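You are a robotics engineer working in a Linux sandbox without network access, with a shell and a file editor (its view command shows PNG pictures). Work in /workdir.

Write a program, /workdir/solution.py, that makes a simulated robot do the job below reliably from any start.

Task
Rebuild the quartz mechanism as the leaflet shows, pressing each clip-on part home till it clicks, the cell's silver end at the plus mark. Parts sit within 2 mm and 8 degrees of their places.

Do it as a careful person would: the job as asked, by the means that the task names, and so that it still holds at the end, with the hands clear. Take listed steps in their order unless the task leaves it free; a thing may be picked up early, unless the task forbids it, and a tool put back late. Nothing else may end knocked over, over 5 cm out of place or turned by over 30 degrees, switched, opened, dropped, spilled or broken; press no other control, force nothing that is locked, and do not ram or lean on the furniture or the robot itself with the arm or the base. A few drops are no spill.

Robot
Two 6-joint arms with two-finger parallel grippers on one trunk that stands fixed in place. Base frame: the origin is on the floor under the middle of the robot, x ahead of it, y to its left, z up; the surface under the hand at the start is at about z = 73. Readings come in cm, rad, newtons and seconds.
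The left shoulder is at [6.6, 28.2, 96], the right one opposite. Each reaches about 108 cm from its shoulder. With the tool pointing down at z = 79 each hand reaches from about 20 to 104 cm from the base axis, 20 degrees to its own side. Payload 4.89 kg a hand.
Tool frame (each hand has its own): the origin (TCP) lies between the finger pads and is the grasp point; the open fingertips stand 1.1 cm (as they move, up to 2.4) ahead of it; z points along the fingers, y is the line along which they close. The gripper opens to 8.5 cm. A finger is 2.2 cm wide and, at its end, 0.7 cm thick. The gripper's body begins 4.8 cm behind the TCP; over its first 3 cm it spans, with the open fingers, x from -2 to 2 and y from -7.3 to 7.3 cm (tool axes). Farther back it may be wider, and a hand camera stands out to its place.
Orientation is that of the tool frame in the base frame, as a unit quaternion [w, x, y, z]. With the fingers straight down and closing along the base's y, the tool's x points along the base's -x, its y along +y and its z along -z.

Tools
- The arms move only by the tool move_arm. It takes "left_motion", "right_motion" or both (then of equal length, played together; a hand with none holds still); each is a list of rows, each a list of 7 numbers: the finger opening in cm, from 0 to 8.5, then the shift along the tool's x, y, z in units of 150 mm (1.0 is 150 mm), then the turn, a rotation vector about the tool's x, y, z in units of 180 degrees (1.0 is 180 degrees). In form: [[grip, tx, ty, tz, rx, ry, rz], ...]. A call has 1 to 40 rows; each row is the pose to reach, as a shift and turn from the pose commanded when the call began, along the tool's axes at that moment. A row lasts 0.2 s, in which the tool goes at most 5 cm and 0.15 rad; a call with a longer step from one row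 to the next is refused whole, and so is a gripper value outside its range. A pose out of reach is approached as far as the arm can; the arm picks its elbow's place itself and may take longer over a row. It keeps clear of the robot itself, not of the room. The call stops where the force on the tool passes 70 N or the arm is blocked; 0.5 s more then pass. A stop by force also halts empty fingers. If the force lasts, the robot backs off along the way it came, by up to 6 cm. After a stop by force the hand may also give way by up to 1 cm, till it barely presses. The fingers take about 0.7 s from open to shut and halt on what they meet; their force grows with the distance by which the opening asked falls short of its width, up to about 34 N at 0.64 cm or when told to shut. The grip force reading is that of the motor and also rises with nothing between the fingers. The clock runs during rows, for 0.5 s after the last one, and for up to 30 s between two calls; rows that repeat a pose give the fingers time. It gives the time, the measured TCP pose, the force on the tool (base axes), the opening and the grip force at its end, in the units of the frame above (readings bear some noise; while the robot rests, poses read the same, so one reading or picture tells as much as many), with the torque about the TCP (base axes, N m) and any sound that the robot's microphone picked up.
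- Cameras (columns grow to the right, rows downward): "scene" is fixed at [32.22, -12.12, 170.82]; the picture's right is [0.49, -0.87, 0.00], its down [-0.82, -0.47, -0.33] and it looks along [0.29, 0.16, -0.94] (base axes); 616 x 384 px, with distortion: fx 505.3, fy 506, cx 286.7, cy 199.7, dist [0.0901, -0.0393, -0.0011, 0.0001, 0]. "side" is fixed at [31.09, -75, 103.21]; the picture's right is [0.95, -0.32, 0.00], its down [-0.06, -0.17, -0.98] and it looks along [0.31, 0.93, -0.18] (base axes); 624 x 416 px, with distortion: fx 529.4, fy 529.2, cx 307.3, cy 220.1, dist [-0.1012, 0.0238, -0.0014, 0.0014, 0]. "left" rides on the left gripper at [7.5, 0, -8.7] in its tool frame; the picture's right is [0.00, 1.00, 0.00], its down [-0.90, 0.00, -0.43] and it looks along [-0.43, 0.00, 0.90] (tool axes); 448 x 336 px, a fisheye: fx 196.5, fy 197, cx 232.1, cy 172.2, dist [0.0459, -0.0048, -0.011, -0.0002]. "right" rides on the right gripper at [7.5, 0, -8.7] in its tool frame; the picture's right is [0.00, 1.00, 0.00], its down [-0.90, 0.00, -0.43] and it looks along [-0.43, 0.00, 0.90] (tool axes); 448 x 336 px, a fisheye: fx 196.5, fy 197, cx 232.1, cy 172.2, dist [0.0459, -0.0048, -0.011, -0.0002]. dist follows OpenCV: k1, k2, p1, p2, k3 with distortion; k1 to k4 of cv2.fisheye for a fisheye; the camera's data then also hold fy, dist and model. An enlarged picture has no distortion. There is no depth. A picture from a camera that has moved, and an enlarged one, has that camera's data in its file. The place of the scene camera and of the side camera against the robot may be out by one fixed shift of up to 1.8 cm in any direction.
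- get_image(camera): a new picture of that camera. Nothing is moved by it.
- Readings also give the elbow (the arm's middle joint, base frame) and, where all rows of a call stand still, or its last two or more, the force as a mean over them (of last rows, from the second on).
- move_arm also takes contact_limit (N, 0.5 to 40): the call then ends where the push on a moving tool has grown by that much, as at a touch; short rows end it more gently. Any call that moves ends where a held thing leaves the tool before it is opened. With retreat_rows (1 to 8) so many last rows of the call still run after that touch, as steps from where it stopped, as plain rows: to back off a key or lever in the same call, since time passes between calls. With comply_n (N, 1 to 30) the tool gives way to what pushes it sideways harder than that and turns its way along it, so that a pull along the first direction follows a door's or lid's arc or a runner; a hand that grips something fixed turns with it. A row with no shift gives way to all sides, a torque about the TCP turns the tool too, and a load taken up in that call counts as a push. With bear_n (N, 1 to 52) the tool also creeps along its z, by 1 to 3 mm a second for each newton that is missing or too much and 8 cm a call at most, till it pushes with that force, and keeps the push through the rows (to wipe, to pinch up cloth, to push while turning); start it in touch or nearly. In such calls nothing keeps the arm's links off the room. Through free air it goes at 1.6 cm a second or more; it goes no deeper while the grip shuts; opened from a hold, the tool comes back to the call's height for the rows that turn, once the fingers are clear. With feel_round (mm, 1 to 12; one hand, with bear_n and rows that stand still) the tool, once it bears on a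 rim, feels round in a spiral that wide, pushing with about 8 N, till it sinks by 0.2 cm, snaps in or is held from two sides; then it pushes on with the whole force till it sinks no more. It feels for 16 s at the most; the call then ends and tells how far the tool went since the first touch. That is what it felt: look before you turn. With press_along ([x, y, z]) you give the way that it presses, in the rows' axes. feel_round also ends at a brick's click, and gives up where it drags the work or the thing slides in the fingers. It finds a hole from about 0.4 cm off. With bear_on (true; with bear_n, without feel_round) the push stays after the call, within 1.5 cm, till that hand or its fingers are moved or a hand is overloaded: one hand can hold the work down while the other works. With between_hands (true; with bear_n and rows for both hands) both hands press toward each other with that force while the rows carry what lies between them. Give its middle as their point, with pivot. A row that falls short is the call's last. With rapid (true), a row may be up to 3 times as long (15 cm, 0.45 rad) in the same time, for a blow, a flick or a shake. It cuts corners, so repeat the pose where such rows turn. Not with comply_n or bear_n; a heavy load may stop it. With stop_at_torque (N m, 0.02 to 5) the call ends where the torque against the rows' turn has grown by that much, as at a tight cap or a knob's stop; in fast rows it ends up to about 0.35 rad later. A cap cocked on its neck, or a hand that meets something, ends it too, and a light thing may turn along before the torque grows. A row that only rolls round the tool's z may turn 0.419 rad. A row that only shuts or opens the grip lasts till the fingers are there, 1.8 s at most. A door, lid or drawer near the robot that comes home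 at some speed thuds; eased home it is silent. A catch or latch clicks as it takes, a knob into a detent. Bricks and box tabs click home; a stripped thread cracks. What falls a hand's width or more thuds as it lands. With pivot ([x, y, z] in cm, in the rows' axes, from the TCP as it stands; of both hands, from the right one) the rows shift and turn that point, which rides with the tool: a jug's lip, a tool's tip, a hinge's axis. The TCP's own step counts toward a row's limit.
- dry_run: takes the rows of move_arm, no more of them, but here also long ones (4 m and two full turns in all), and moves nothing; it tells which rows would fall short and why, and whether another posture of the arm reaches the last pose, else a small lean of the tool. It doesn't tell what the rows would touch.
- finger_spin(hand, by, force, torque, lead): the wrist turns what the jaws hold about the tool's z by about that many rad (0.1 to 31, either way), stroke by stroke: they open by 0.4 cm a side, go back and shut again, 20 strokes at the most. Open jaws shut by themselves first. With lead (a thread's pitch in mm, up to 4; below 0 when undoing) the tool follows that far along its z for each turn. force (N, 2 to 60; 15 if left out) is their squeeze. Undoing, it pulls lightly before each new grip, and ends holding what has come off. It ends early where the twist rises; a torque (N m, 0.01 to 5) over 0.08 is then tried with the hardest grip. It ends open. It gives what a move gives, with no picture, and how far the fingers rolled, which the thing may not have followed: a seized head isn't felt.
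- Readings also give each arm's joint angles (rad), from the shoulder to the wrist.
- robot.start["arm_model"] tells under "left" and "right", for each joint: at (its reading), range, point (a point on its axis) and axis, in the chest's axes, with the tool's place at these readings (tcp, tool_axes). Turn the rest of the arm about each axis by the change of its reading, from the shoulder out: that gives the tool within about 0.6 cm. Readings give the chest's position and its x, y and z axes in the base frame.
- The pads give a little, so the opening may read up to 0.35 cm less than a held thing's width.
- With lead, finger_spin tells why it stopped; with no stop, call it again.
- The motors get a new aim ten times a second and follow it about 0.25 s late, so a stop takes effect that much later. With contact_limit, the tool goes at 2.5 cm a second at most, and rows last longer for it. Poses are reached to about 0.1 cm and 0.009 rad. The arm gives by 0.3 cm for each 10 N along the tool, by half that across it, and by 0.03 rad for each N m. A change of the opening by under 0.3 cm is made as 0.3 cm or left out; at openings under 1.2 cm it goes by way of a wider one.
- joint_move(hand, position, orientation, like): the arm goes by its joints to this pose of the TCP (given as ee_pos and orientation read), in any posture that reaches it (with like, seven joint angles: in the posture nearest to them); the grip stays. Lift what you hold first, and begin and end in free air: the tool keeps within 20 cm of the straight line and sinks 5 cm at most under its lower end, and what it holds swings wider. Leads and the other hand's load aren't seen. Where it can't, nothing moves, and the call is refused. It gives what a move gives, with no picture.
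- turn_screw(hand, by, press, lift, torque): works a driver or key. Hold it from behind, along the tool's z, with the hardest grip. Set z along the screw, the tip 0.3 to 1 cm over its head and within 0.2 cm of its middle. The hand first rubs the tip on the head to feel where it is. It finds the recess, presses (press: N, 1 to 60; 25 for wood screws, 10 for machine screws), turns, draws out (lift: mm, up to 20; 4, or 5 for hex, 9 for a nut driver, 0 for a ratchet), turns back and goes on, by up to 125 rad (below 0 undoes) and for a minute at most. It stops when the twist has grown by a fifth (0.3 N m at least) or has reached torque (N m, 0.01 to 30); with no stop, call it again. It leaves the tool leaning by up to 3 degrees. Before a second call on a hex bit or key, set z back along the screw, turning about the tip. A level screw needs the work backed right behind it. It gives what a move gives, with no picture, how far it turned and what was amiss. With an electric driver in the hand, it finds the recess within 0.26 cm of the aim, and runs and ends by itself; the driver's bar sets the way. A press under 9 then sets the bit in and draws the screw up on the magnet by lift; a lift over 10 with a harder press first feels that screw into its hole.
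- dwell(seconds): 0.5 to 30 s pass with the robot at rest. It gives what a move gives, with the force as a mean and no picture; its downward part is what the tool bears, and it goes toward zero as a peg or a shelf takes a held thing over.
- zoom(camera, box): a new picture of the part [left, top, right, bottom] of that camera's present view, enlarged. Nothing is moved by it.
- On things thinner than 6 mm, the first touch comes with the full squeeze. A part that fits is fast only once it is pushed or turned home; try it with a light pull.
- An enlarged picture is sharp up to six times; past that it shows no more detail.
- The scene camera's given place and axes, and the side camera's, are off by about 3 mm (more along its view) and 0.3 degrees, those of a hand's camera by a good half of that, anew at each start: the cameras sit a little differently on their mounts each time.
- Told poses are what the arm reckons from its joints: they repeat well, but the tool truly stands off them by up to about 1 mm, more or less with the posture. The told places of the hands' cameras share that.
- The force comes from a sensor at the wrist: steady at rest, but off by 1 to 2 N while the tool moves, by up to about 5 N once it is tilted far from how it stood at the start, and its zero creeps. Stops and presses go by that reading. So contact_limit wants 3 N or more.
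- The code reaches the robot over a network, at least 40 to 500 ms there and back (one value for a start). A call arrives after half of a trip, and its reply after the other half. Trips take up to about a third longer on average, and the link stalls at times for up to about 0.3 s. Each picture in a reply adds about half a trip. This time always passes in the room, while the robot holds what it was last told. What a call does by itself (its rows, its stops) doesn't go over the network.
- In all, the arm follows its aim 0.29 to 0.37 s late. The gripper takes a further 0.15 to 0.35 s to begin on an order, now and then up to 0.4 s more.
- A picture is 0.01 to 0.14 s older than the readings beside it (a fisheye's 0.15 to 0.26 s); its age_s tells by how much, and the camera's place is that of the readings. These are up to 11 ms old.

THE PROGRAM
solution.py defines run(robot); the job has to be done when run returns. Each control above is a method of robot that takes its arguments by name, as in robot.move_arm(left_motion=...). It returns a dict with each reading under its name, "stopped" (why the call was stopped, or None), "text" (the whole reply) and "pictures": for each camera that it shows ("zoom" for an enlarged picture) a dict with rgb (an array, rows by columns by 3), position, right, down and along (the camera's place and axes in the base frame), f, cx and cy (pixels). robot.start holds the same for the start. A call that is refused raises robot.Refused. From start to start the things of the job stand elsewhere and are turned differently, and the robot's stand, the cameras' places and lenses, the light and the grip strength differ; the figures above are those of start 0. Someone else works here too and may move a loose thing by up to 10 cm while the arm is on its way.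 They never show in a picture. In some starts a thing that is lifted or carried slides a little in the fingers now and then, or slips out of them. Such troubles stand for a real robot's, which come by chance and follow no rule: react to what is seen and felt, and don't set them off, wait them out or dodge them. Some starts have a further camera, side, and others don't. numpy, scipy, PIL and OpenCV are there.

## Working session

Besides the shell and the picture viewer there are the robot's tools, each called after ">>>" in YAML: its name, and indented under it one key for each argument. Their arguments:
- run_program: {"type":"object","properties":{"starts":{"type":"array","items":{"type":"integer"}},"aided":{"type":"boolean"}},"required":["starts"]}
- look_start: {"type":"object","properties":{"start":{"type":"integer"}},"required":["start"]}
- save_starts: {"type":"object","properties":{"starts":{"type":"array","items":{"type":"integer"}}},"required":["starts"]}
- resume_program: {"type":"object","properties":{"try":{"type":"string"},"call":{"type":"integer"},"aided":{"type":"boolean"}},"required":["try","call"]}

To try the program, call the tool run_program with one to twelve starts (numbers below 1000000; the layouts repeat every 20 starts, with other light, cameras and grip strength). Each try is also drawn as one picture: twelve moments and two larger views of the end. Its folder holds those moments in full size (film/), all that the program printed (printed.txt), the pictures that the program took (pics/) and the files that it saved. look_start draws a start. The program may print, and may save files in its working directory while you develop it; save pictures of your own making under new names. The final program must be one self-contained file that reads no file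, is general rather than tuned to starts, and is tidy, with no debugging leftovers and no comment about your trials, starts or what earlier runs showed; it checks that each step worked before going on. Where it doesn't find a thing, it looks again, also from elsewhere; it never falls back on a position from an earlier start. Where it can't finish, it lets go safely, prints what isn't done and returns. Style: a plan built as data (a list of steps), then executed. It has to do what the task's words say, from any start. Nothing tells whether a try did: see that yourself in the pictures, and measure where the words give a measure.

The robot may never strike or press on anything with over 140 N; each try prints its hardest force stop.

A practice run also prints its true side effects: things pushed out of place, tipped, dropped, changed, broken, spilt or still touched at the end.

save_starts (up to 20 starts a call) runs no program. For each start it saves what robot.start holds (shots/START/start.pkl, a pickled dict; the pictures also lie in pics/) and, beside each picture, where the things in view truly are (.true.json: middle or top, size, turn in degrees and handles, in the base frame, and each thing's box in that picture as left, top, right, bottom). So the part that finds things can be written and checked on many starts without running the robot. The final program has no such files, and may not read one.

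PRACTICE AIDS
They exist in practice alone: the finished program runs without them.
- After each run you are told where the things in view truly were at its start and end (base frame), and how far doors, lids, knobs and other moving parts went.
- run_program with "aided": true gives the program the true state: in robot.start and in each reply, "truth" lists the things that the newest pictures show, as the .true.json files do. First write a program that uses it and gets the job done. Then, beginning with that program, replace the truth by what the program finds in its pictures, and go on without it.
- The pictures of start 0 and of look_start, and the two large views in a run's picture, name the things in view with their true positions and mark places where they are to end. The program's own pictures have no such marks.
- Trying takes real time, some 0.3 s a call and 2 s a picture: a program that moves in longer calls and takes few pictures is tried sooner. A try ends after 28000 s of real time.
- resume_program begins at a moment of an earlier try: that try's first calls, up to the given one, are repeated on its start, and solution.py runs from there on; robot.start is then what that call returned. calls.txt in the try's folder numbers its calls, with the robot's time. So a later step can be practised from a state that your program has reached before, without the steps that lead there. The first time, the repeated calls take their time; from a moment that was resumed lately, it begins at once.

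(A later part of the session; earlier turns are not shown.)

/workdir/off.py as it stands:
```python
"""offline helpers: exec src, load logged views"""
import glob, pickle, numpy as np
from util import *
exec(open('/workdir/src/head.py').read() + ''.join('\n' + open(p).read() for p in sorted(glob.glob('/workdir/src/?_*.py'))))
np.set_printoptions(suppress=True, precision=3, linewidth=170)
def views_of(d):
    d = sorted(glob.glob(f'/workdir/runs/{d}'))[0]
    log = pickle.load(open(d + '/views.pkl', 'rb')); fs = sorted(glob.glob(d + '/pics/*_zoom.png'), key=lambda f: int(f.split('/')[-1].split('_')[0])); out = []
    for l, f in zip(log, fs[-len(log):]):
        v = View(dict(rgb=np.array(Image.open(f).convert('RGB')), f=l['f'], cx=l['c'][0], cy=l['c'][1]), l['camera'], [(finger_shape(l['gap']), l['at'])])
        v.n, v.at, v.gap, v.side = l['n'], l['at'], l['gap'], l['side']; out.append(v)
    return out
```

View /workdir/v/a.png

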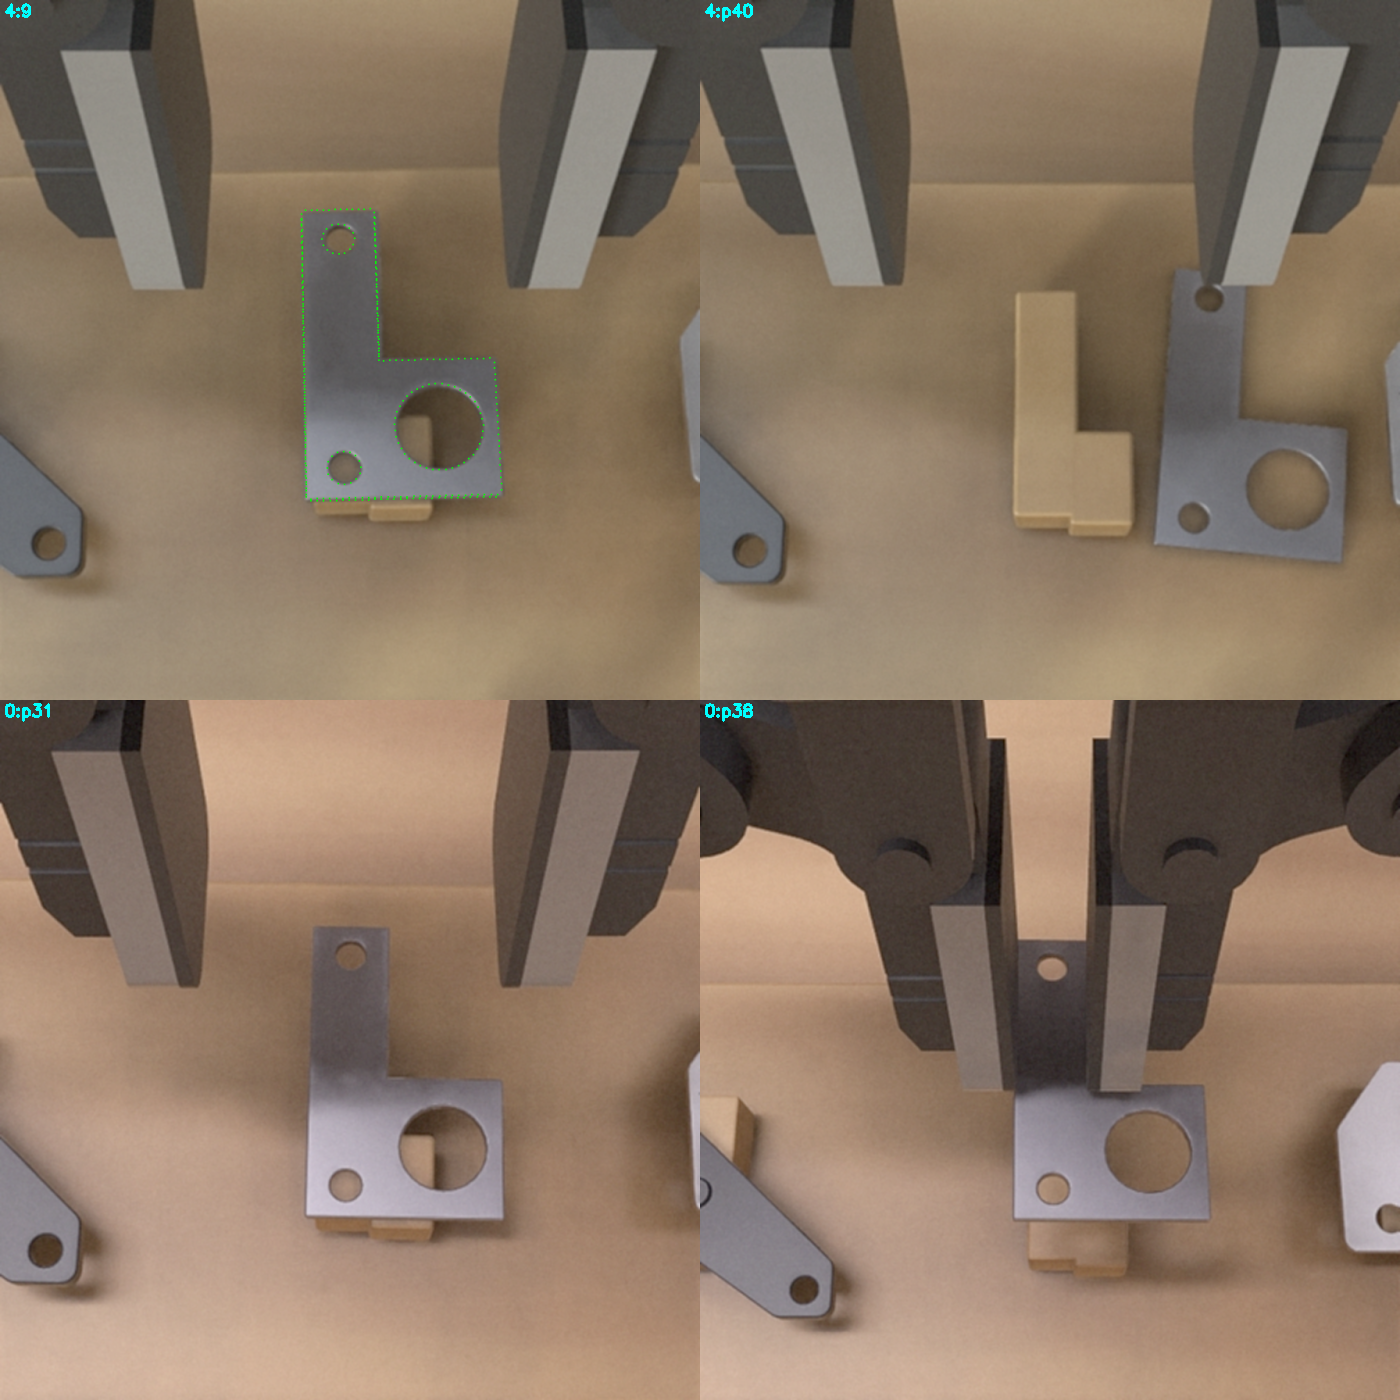

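```bash
cd /workdir && python3 sm.py 026_start3; python3 sm.py 026_start6;  python3 sm.py 026_start10 | cut -c1-230; grep -n "== " runs/026_start10/log.txt | grep -i "card\|silver" | head -20
```

```text
026_start3 probes 1111111111121111
  c214 red gear l see0.88 held[0.76, 0.55] ch0.02/0.08 H[0.78] probes1  seat0.9 
  c258 silver c r see0.75 held[0.43, 0.46] ch0.02/0.04 H[0.72] probes1 press_h24 seat0.84 heard: pop
  c306 smoky co r see0.89[0.02, 0.0] held[0.72, 0.85] ch0.12/0.01 H[0.76] probes1 press_h20 seat0.95 
  c386 red cell r see0.87 held[0.31, 0.79] ch0.12/0.00 H[0.67] probes1 press_h14 seat0.74 The mechanism is rebuilt.
026_start6 probes 10112111111111111
  c50 rotor ? see0.13 held[] ch0.00/0.00 H[] probes0  seatNone take (rotor): the rotor is not to be found
  c223 circuit  l see0.93 held[0.83, 0.78] ch0.06/0.17 H[0.7] probes2 insert4 seat0.92 
  c491 red cell l see0.58 held[0.63, 0.74] ch0.01/0.01 H[0.51] probes1 press_h15 seat0.71 The mechanism is rebuilt.
026_start10 probes 1116111111110000
  c50 rotor r see0.78 held[0.57, 0.6] ch0.30/0.04 H[0.83] probes1  seat0.84 
  c88 circuit  r see0.96 held[0.84, 0.88] ch0.01/0.01 H[0.74] probes6  seatNone insert (circuit card): the circuit card does not go in
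  c163 blue gea l see0.90 held[0.57, 0.83] ch0.11/0.07 H[0.82] probes1  seat0.92 
  c200 red gear l see0.90 held[0.51, 0.75] ch0.01/0.07 H[0.75] probes1  seat0.95 
  c244 silver c r see0.87 held[0.31, 0.33] ch0.33/0.46 H[0.77] probes1  seatNone press_home (silver contact): the silver contact did not click
  c277 silver c ? see0.46 held[] ch0.00/0.00 H[] probes0  seatNone take (silver contact): the fingers missed the silver contact
  c285 silver c ? see0.53 held[] ch0.00/0.00 H[] probes0  seatNone take (silver contact): the fingers missed the silver contact
  c293 silver c ? see0.45 held[] ch0.00/0.00 H[] probes0  seatNone take (silver contact): the fingers missed the silver contact
  c301 silver c ? see0.49 held[] ch0.00/0.00 H[] probes0  seatNone take (silver contact): not found: silver contact | Not fitted: silver contact, gold contact, smoky cover, hanger plate, s
130:== take circuit card c88 t125
145:== insert circuit card c96 t137
168:== recover circuit card c112 t160
170:== take circuit card c113 t161
171:== insert circuit card c113 t161
183:== press_held circuit card c119 t168
185:== release circuit card c120 t169
188:== press_home circuit card c122 t172
189:== inspect circuit card c122 t172
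398:== take silver contact c244 t356
413:== insert silver contact c252 t367
425:== press_held silver contact c258 t375
433:== release silver contact c265 t384
436:== press_home silver contact c267 t388
446:== recover silver contact c275 t398
449:== take silver contact c277 t401
460:== recover silver contact c283 t409
463:== take silver contact c285 t413
474:== recover silver contact c291 t420
477:== take silver contact c293 t423
```

```bash
cd /workdir && sed -n '131,190p;399,446p' runs/026_start10/log.txt | grep -v "measure_in_slot" | cut -c1-175; python3 show.py 026_start10 $(grep -A14 "== take silver contact c244" runs/026_start10/log.txt | grep -m1 measure_held | sed 's/ *fit\([0-9]*\).*/\1/') p255 p246 026_start3 p266 p269 026_start6 p244
```

```text
 c89 t130 r n16 g3.00  -> [70.0, -23.77, 80.55] gap 2.97 F [0.12, 0.08, -0.13] 
 c91 t131 r n1 g1.17  -> [69.98, -23.67, 80.57] gap 1.2 F [-0.2, 0.0, 0.1] 
 c92 t132 r n3 g1.17  -> [70.02, -23.69, 79.16] gap 1.15 F [0.43, 0.09, 0.37] 
 c93 t134 r n3 g1.17 con4.0 -> [70.0, -23.74, 77.88] gap 1.15 F [0.3, 0.2, 0.5] 
 c94 t135 r n2 g0.00  -> [70.0, -23.74, 77.88] gap 0.17 F [-0.06, 0.24, 0.64] 
 c95 t137 r n6 g0.00  -> [70.01, -23.71, 80.42] gap 0.17 F [-0.13, -0.12, 0.06] 
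   fit43 circuit card measure_held pic[96] sup 0.84 at [ 69.928 -21.719  76.572] yaw -87.3 d [ 0.   -0.01  0.  ] r [-0.1 -0.1 -0. ]
   fit44 circuit card measure_held pic[96] sup 0.84 at [ 69.957 -22.046  76.003] yaw -87.4 d [-0.   -0.   -0.07] r [-0.1  1.  -0.2]
   fit45 circuit card measure_held pic[96] sup 0.90 at [ 69.943 -21.945  76.374] yaw -87.3 d [0.13 0.   0.25] r [-0.  -4.5 -0.1]
   HELD circuit card [ 1.965 -0.008 -3.862] change [ 0.003 -0.008  0.002] tilt [-0.1  0.1]
== insert circuit card c96 t137
   HOME [69.638 -3.546 78.334]
 c97 t140 r n10 g0.00  -> [69.64, -3.56, 79.31] gap 0.17 F [0.16, 0.25, 0.0] 
   fit46 circuit card measure_held pic[99] sup 0.88 at [69.642 -1.584 75.448] yaw -90.0 d [ 0.01 -0.01 -0.  ] r [-0.1 -0.  -0. ]
   fit47 circuit card measure_held pic[99] sup 0.92 at [69.647 -1.906 75.105] yaw -90.1 d [0.13 0.   0.28] r [-0.  -4.8 -0.1]
   fit48 circuit card measure_held pic[99] sup 0.94 at [69.644 -1.835 75.333] yaw -90.1 d [0.19 0.01 0.26] r [-0.1 -5.4 -0.1]
   HELD circuit card [ 1.976 -0.013 -3.862] change [ 0.011 -0.005 -0.   ] tilt [-0.1  0.1]
   fit49 housing measure_housing pic[98, 99] sup 0.74 at [69.064 -2.277 74.392] yaw -90.2 d [ 0.03  0.01 -0.08] r [ 0.   0.  -0.1]
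   HOME [69.718 -3.55  78.257]
 c100 t142 r n3 g0.00  -> [69.72, -3.58, 79.0] gap 0.17 F [-0.03, 0.1, 0.41] 
 c101 t144 r n7 g0.00  -> [69.8, -3.57, 78.87] gap 0.17 F [-0.2, -1.1, 12.3] 
 c102 t145 r n1 g0.00  -> [69.68, -3.55, 78.95] gap 0.17 F [0.0, 0.1, -0.3] 
 c103 t147 r n7 g0.00  -> [69.79, -3.57, 78.83] gap 0.17 F [-0.4, -1.3, 12.6] 
 c104 t148 r n1 g0.00  -> [69.73, -3.53, 78.93] gap 0.17 F [-0.1, 0.1, -0.2] 
 c105 t150 r n7 g0.00  -> [69.75, -3.52, 78.85] gap 0.17 F [0.0, -1.9, 11.5] 
 c106 t151 r n1 g0.00  -> [69.63, -3.5, 78.95] gap 0.17 F [0.2, 0.1, -0.2] 
 c107 t153 r n7 g0.00  -> [69.85, -3.51, 78.86] gap 0.17 F [-1.2, -1.1, 10.3] 
 c108 t154 r n1 g0.00  -> [69.8, -3.53, 78.93] gap 0.17 F [-0.5, -0.2, -0.1] 
 c109 t156 r n7 g0.00  -> [69.92, -3.56, 78.83] gap 0.17 F [-1.1, -0.8, 11.8] 
 c110 t157 r n1 g0.00  -> [69.83, -3.51, 78.95] gap 0.17 F [-0.2, 0.4, 0.0] 
 c111 t159 r n7 g0.00  -> [69.67, -3.51, 78.85] gap 0.17 F [-1.3, -1.3, 10.2] 
 c112 t160 r n1 g0.00  -> [69.54, -3.6, 78.92] gap 0.17 F [0.1, -0.1, 0.0] 
!!!! insert (circuit card): the circuit card does not go in
== recover circuit card c112 t160
 c113 t161 r n5 g0.00  -> [69.58, -3.49, 83.36] gap 0.17 F [-0.5, 0.2, -0.4] 
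== take circuit card c113 t161
== insert circuit card c113 t161
   HOME [69.718 -3.55  78.335]
 c114 t163 r n6 g0.00  -> [69.68, -3.61, 79.32] gap 0.17 F [0.11, 0.3, 0.05] 
   fit50 circuit card measure_held pic[116] sup 0.67 at [69.706 -1.658 75.451] yaw -90.5 d [-0.01 -0.    0.  ] r [-0. -0. -0.]
   fit51 circuit card measure_held pic[116] sup 0.69 at [69.708 -2.293 74.973] yaw -90.3 d [-0.08 -0.01 -0.1 ] r [-0.   0.5  0.1]
   fit52 circuit card measure_held pic[116] sup 0.71 at [69.926 -1.716 74.75 ] yaw -90.5 d [-0.17 -0.02 -0.25] r [-0.   6.6 -0.1]
   HELD circuit card [ 1.968 -0.017 -3.86 ] change [-0.007 -0.004  0.002] tilt [-0.1  0.2]
   fit53 housing measure_housing pic[115, 116] sup 0.73 at [69.091 -2.26  74.375] yaw -90.1 d [ 0.06 -0.01 -0.09] r [0.  0.  0.1]
   HOME [69.746 -3.521 78.24 ]
 c117 t165 r n3 g0.00  -> [69.77, -3.5, 79.01] gap 0.17 F [-0.09, 0.11, 0.34] 
 c118 t167 r n7 g0.00  -> [69.76, -3.47, 78.46] gap 0.17 F [-0.3, 2.1, 3.6] 
 c119 t168 r n2 g0.00  -> [69.77, -3.42, 78.37] gap 0.17 F [-0.3, 2.8, 2.6] heard: snap
== press_held circuit card c119 t168
 c120 t169 r n2 g0.00  -> [69.77, -3.41, 78.38] gap 0.17 F [0.0, 1.2, 1.0] 
== release circuit card c120 t169
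 c121 t171 r n2 g0.65  -> [69.76, -3.41, 78.38] gap 0.67 F [-0.1, 0.48, 0.37] 
 c122 t172 r n4 g0.65  -> [69.76, -3.44, 81.41] gap 0.67 F [0.0, 0.2, -0.1] 
== press_home circuit card c122 t172
== inspect circuit card c122 t172
 c123 t175 r n5 g8.50  -> [69.75, -3.44, 81.4] gap 8.51 F [0.02, 0.25, -0.11] 
 c245 t359 r n12 g3.00  -> [70.63, -31.71, 80.63] gap 3.0 F [-0.02, 0.14, 0.22] 
 c247 t361 r n1 g1.13  -> [70.64, -31.62, 80.61] gap 1.12 F [-0.4, 0.3, 0.3] 
 c248 t362 r n3 g1.13  -> [70.64, -31.62, 79.1] gap 1.12 F [-0.28, 0.31, 0.47] 
 c249 t363 r n3 g1.13 con4.0 -> [70.67, -31.61, 77.88] gap 1.12 F [0.0, 0.5, 0.4] 
 c250 t365 r n2 g0.00  -> [70.66, -31.61, 77.87] gap 0.11 F [0.04, 0.49, 0.42] 
 c251 t367 r n6 g0.00  -> [70.64, -31.63, 80.35] gap 0.11 F [0.04, 0.7, -0.05] 
   fit125 silver contact measure_held pic[252] sup 0.31 at [ 70.329 -31.528  76.498] yaw -87.2 d [ 0.02  0.01 -0.  ] r [-0.4  0.   0. ]
   fit126 silver contact measure_held pic[252] sup 0.45 at [ 69.426 -31.691  76.358] yaw -88.3 d [0.02 0.02 0.01] r [ 1.2 -0.5 -0. ]
   fit127 silver contact measure_held pic[252] sup 0.45 at [ 70.023 -31.663  76.407] yaw -86.7 d [-0.09  0.02 -0.07] r [ 1.1  2.8 -0.2]
   HELD silver contact [ 0.626 -0.004 -3.942] change [ 0.328  0.127 -0.091] tilt [8.8 3.8]
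== insert silver contact c252 t367
   HOME [73.637  0.6   78.261]
 c253 t370 r n13 g0.00  -> [73.64, 0.59, 79.29] gap 0.11 F [0.06, 0.33, -0.5] 
   fit128 silver contact measure_held pic[255] sup 0.33 at [72.39   0.36  75.501] yaw -90.1 d [ 0.03 -0.01 -0.  ] r [0.4 0.  0.1]
   fit129 silver contact measure_held pic[255] sup 0.52 at [71.789  0.681 75.612] yaw -90.7 d [-0.05 -0.01 -0.1 ] r [-0.2  3.7  0.1]
   fit130 silver contact measure_held pic[255] sup 0.57 at [71.905  0.67  75.171] yaw -90.8 d [-0.02 -0.01 -0.05] r [-0.4  2.5  0.1]
   HELD silver contact [ 1.085 -0.339 -4.324] change [ 0.459 -0.335 -0.382] tilt [-0.7  4.2]
   fit131 housing measure_housing pic[254, 255] sup 0.77 at [69.02  -2.247 74.398] yaw -90.5 d [ 0.    0.01 -0.07] r [ 0.   0.  -0.3]
   HOME [73.425  0.383 78.747]
 c256 t372 r n4 g0.00  -> [73.43, 0.36, 79.52] gap 0.11 F [-0.21, 0.54, 0.09] 
 c257 t374 r n7 g0.00  -> [73.44, 0.39, 78.84] gap 0.11 F [-0.3, 0.7, 3.3] 
 c258 t375 r n2 g0.00  -> [73.44, 0.38, 78.84] gap 0.11 F [0.2, 0.67, 3.19] 
== press_held silver contact c258 t375
 c259 t377 r n3 g0.00  -> [73.44, 0.4, 78.84] gap 0.11 F [-0.46, 0.5, 7.35] 
 c260 t378 r n3 g0.00  -> [73.46, 0.43, 78.85] gap 0.11 F [-0.91, 0.81, 11.13] 
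 c261 t379 r n3 g0.00  -> [73.47, 0.46, 78.84] gap 0.11 F [-1.68, 1.3, 16.05] 
 c262 t380 r n3 g0.00  -> [73.47, 0.53, 78.82] gap 0.11 F [-1.15, 2.14, 18.98] 
 c263 t382 r n3 g0.00  -> [73.57, 0.56, 78.71] gap 0.17 F [-1.09, 1.6, 22.79] 
 c264 t383 r n3 g0.00  -> [73.6, 0.49, 78.62] gap 0.2 F [-0.2, 0.93, 25.53] 
 c265 t384 r n2 g0.00  -> [73.6, 0.45, 78.64] gap 0.17 F [-0.6, 0.3, 1.9] 
== release silver contact c265 t384
 c266 t386 r n2 g0.65  -> [73.59, 0.46, 78.63] gap 0.59 F [-0.21, 0.76, 1.06] 
 c267 t388 r n4 g0.65  -> [73.58, 0.47, 81.63] gap 0.59 F [-0.3, 0.5, -0.1] 
== press_home silver contact c267 t388
 c268 t389 r n2 g0.00  -> [72.36, 0.72, 81.73] gap 0.0 F [0.1, 0.3, 0.2] 
 c269 t390 r n3 g0.00  -> [72.36, 0.73, 79.78] gap 0.0 F [0.14, 0.4, 0.47] 
 c270 t392 r n3 g0.00 con4.0 -> [72.39, 0.73, 78.39] gap 0.0 F [-0.7, 0.6, 0.6] 
 c271 t393 r n3 g0.00  -> [72.4, 0.76, 78.2] gap 0.0 F [-0.04, 0.29, 0.62] 
 c272 t394 r n3 g0.00  -> [72.38, 0.74, 77.87] gap 0.0 F [-0.15, 0.4, 0.47] 
 c273 t396 r n3 g0.00  -> [72.38, 0.76, 77.68] gap 0.0 F [-0.13, 0.43, 0.3] 
 c274 t396 r n2 g0.00  -> [72.39, 0.76, 77.69] gap 0.0 F [-0.2, 0.4, 0.3] 
 c275 t398 r n4 g0.00  -> [72.42, 0.75, 80.64] gap 0.0 F [0.1, 0.6, -0.2] 
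!!!! press_home (silver contact): the silver contact did not click
== recover silver contact c275 t398Traceback (most recent call last):
  File "/workdir/show.py", line 20, in <module>
    if a[0]=='p': ims.append(overlay(V[int(a[1:])],None,None))
                                     ~^^^^^^^^^^^^
KeyError: 244
```

```bash
cd /workdir && grep -m6 "silver contact measure_held" runs/026_start3/log.txt | cut -c1-100;  python3 show.py 026_start10 125 126 128 130 43 48
```

```text
   fit124 silver contact measure_held pic[266] sup 0.43 at [ 64.473 -22.993  76.575] yaw -100.4 d [0
   fit125 silver contact measure_held pic[266] sup 0.37 at [ 63.714 -22.906  76.704] yaw -101.5 d [-
   fit126 silver contact measure_held pic[266] sup 0.40 at [ 63.837 -22.927  76.423] yaw -101.3 d [-
   fit127 silver contact measure_held pic[269] sup 0.46 at [67.335  5.439 75.479] yaw -90.1 d [-0.  
   fit128 silver contact measure_held pic[269] sup 0.70 at [67.373  5.419 75.513] yaw -90.7 d [-0.06
   fit129 silver contact measure_held pic[269] sup 0.69 at [67.41   5.417 75.483] yaw -90.5 d [-0.02
```

View /workdir/v/a.png

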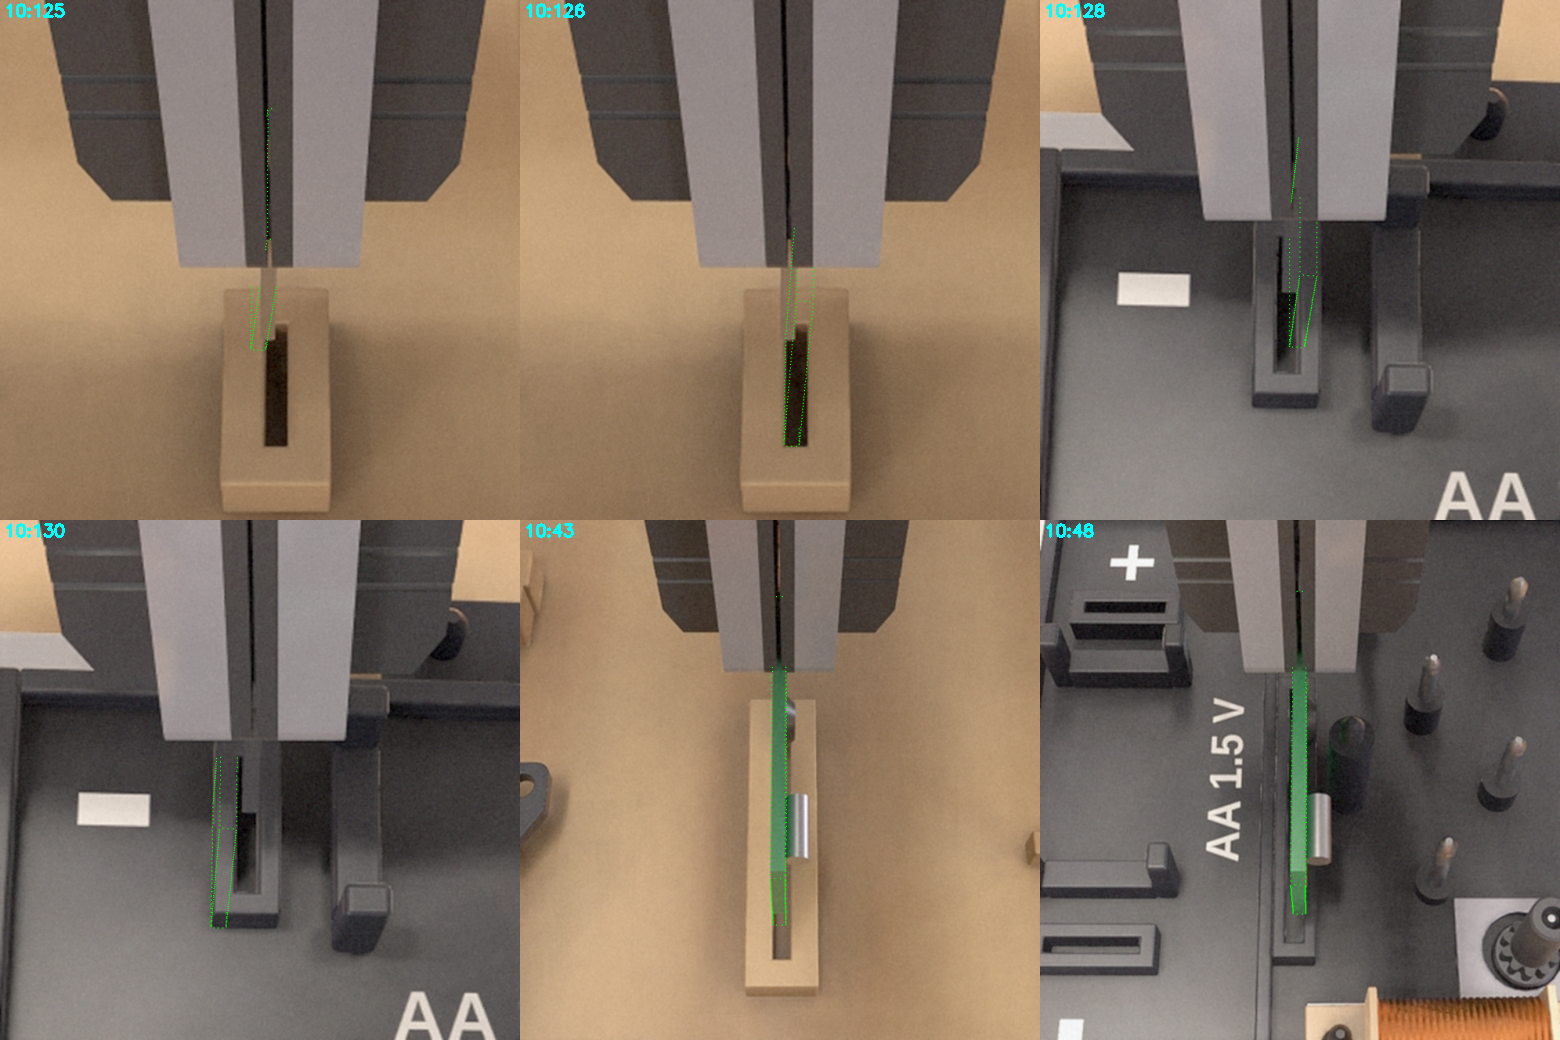

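```bash
cd /workdir
grep -A12 "== take rotor" runs/026_start10/log.txt | grep -A3 -m1 measure_held | cut -c1-150; grep "circuit card measure_held\|HELD circ" runs/026_start6/log.txt | cut -c1-150; grep -A22 "== insert silver" runs/026_start3/log.txt | grep -v fit | cut -c1-120; for r in 025_start5 026_start3 026_start6; do grep -m2 "hole" runs/$r/log.txt | cut -c1-120; done
```

```text
   fit20 rotor measure_held pic[59] sup 0.57 at [78.597 -8.998 75.454] yaw -0.1 d [-0.02 -0.01 -0.  ] r [ 0.   0.4 -0. ]
   fit21 rotor measure_held pic[59] sup 0.75 at [78.758 -8.964 75.153] yaw -0.1 d [-0.02 -0.01 -0.05] r [ 0.  -0.2  0. ]
   fit22 rotor measure_held pic[59] sup 0.51 at [78.871 -8.92  74.931] yaw -0.1 d [ 0.01 -0.03 -0.03] r [ 0.  -1.3  0. ]
   HELD rotor [-0.126 -0.034 -4.217] change [-0.159 -0.034 -0.304] tilt [-0.2 -0. ]
   fit57 circuit card measure_held pic[234] sup 0.83 at [ 58.407 -13.124  76.47 ] yaw -87.2 d [-0.06 -0.02  0.01] r [-0.1 -0.2 -0.2]
   fit58 circuit card measure_held pic[234] sup 0.83 at [ 58.374 -12.629  76.308] yaw -87.4 d [0.05 0.02 0.1 ] r [ 0.  -0.8 -0.4]
   fit59 circuit card measure_held pic[234] sup 0.89 at [ 58.37  -12.581  76.519] yaw -87.4 d [0.03 0.02 0.06] r [ 0.  -0.5 -0.4]
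   HELD circuit card [ 1.957 -0.02  -3.895] change [-0.059 -0.02   0.009] tilt [-0.2  0.1]
   fit60 circuit card measure_held pic[237] sup 0.78 at [64.621  8.409 75.441] yaw -90.1 d [0.   0.01 0.01] r [ 0.  -0.1 -0.1]
   fit61 circuit card measure_held pic[237] sup 0.90 at [64.624  8.717 75.847] yaw -90.0 d [ 0.12 -0.    0.22] r [-0.  -3.2  0. ]
   fit62 circuit card measure_held pic[237] sup 0.90 at [64.634  8.534 75.602] yaw -89.8 d [ 0.13 -0.01  0.17] r [-0.1 -1.8  0.2]
   HELD circuit card [ 2.084 -0.02  -3.728] change [ 0.127 -0.     0.167] tilt [-1.9  0.2]
== insert silver contact c266 t404
   HOME [67.727  5.624 78.24 ]
 c267 t407 r n12 g0.00  -> [67.65, 5.65, 79.25] gap 0.13 F [0.58, 0.94, 0.33] 
   HELD silver contact [ 0.299 -0.106 -3.741] change [-0.042  0.002  0.034] tilt [-8.1  4.9]
   HOME [67.16   5.588 78.2  ]
 c270 t409 r n3 g0.00  -> [67.17, 5.63, 78.93] gap 0.13 F [1.06, 1.04, 0.67] 
 c271 t411 r n7 g0.00  -> [67.13, 5.6, 78.39] gap 0.13 F [-0.3, 0.7, 5.3] 
 c272 t412 r n2 g0.00  -> [67.13, 5.61, 78.39] gap 0.13 F [-0.5, 0.6, 5.7] 
== press_held silver contact c272 t412
 c273 t414 r n3 g0.00  -> [67.14, 5.64, 78.38] gap 0.13 F [-1.23, 0.21, 8.62] 
 c274 t415 r n3 g0.00  -> [67.15, 5.62, 78.33] gap 0.13 F [-0.91, 0.72, 13.56] 
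 c275 t416 r n3 g0.00  -> [67.14, 5.65, 78.32] gap 0.13 F [-1.73, 0.61, 18.07] 
 c276 t418 r n3 g0.00  -> [67.14, 5.68, 78.32] gap 0.13 F [-0.72, 0.38, 21.78] 
 c277 t419 r n3 g0.00  -> [67.14, 5.67, 78.16] gap 0.16 F [0.2, -0.32, 24.34] 
 c278 t420 r n3 g0.00  -> [67.11, 5.63, 77.57] gap 0.19 F [1.38, 0.26, 16.72] heard: snap
 c279 t421 r n2 g0.00  -> [67.12, 5.65, 77.6] gap 0.19 F [0.6, 1.9, 2.2] 
== release silver contact c279 t421
 c280 t423 r n2 g0.65  -> [67.1, 5.64, 77.6] gap 0.64 F [0.74, 2.35, 1.49] 
 c281 t424 r n4 g0.65  -> [67.09, 5.68, 80.53] gap 0.64 F [0.2, 0.7, -0.3] heard: pop
   fit152 hole measure pic[282] sup 0.23 at [58.603 12.668 73.05 ] yaw 136.8 d [ 0.  0. -0.] r [-0.  0.  0.]
   fit153 hole measure pic[282] sup 0.01 at [58.603 12.668 73.05 ] yaw -43.2 d [0. 0. 0.] r [ 0. -0. -0.]
   fit147 hole measure pic[308] sup 0.02 at [ 47.617 -10.447  73.029] yaw 176.6 d [ 0. -0. -0.] r [ 0.  0. -0.]
   fit148 hole measure pic[308] sup 0.00 at [ 47.618 -10.447  73.029] yaw -3.4 d [ 0. -0.  0.] r [ 0. -0. -0.]
   fit158 hole measure pic[413] sup 0.42 at [51.917 20.719 73.019] yaw 157.1 d [ 0. -0. -0.] r [ 0.  0. -0.]
   fit159 hole measure pic[413] sup 0.02 at [51.918 20.718 73.019] yaw -22.9 d [0. 0. 0.] r [ 0. -0. -0.]
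```

```bash
cd /workdir && python3 show.py 026_start10 20 21 026_start3 p308 025_start5 p282 026_start6 p413 026_start3 127
```

```text
(no output)
```

View /workdir/v/a.png

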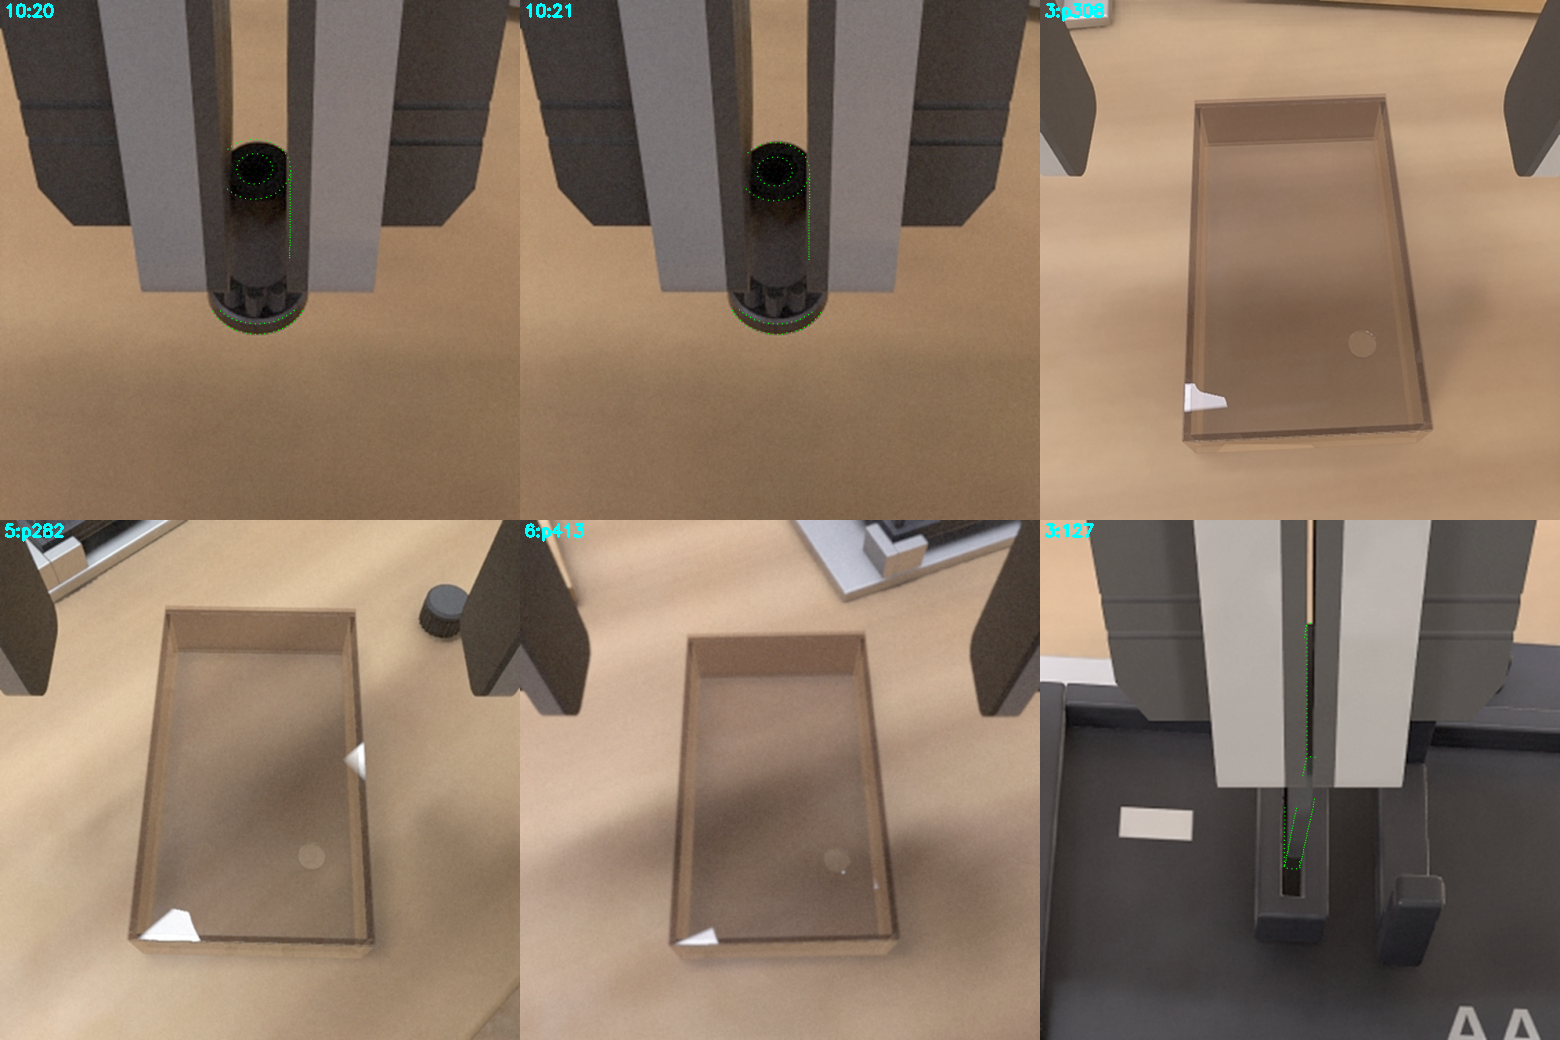

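```bash
cd /workdir && ls && wc -l src/*.py dev/*.py
```

```text
base.py
brief.py
build.py
dev
housing.pkl
housing2.pkl
lib.py
m1.py
m10.py
m11.py
m12.py
m13.py
m14.py
m15.py
m2.py
m3.py
m4.py
m5.py
m6.py
m7.py
m8.py
m9.py
meas.py
off.py
pics
runs
shots
show.py
sm.py
solution.py
src
start0
t1.py
t2.py
t3.py
tri.py
util.py
v
  201 src/a_geometry.py
  164 src/b_models.py
  136 src/c_fitting.py
  153 src/d_hand.py
   59 src/e_parts.py
  133 src/f_finding.py
  162 src/g_seeing.py
  258 src/h_work.py
   13 src/head.py
   42 src/i_plan.py
   90 dev/main.py
   16 dev/t1.py
  121 dev/t2.py
   12 dev/t3.py
  117 dev/t4.py
   11 dev/t5.py
   13 dev/t6.py
   46 dev/trace.py
 1747 total
```

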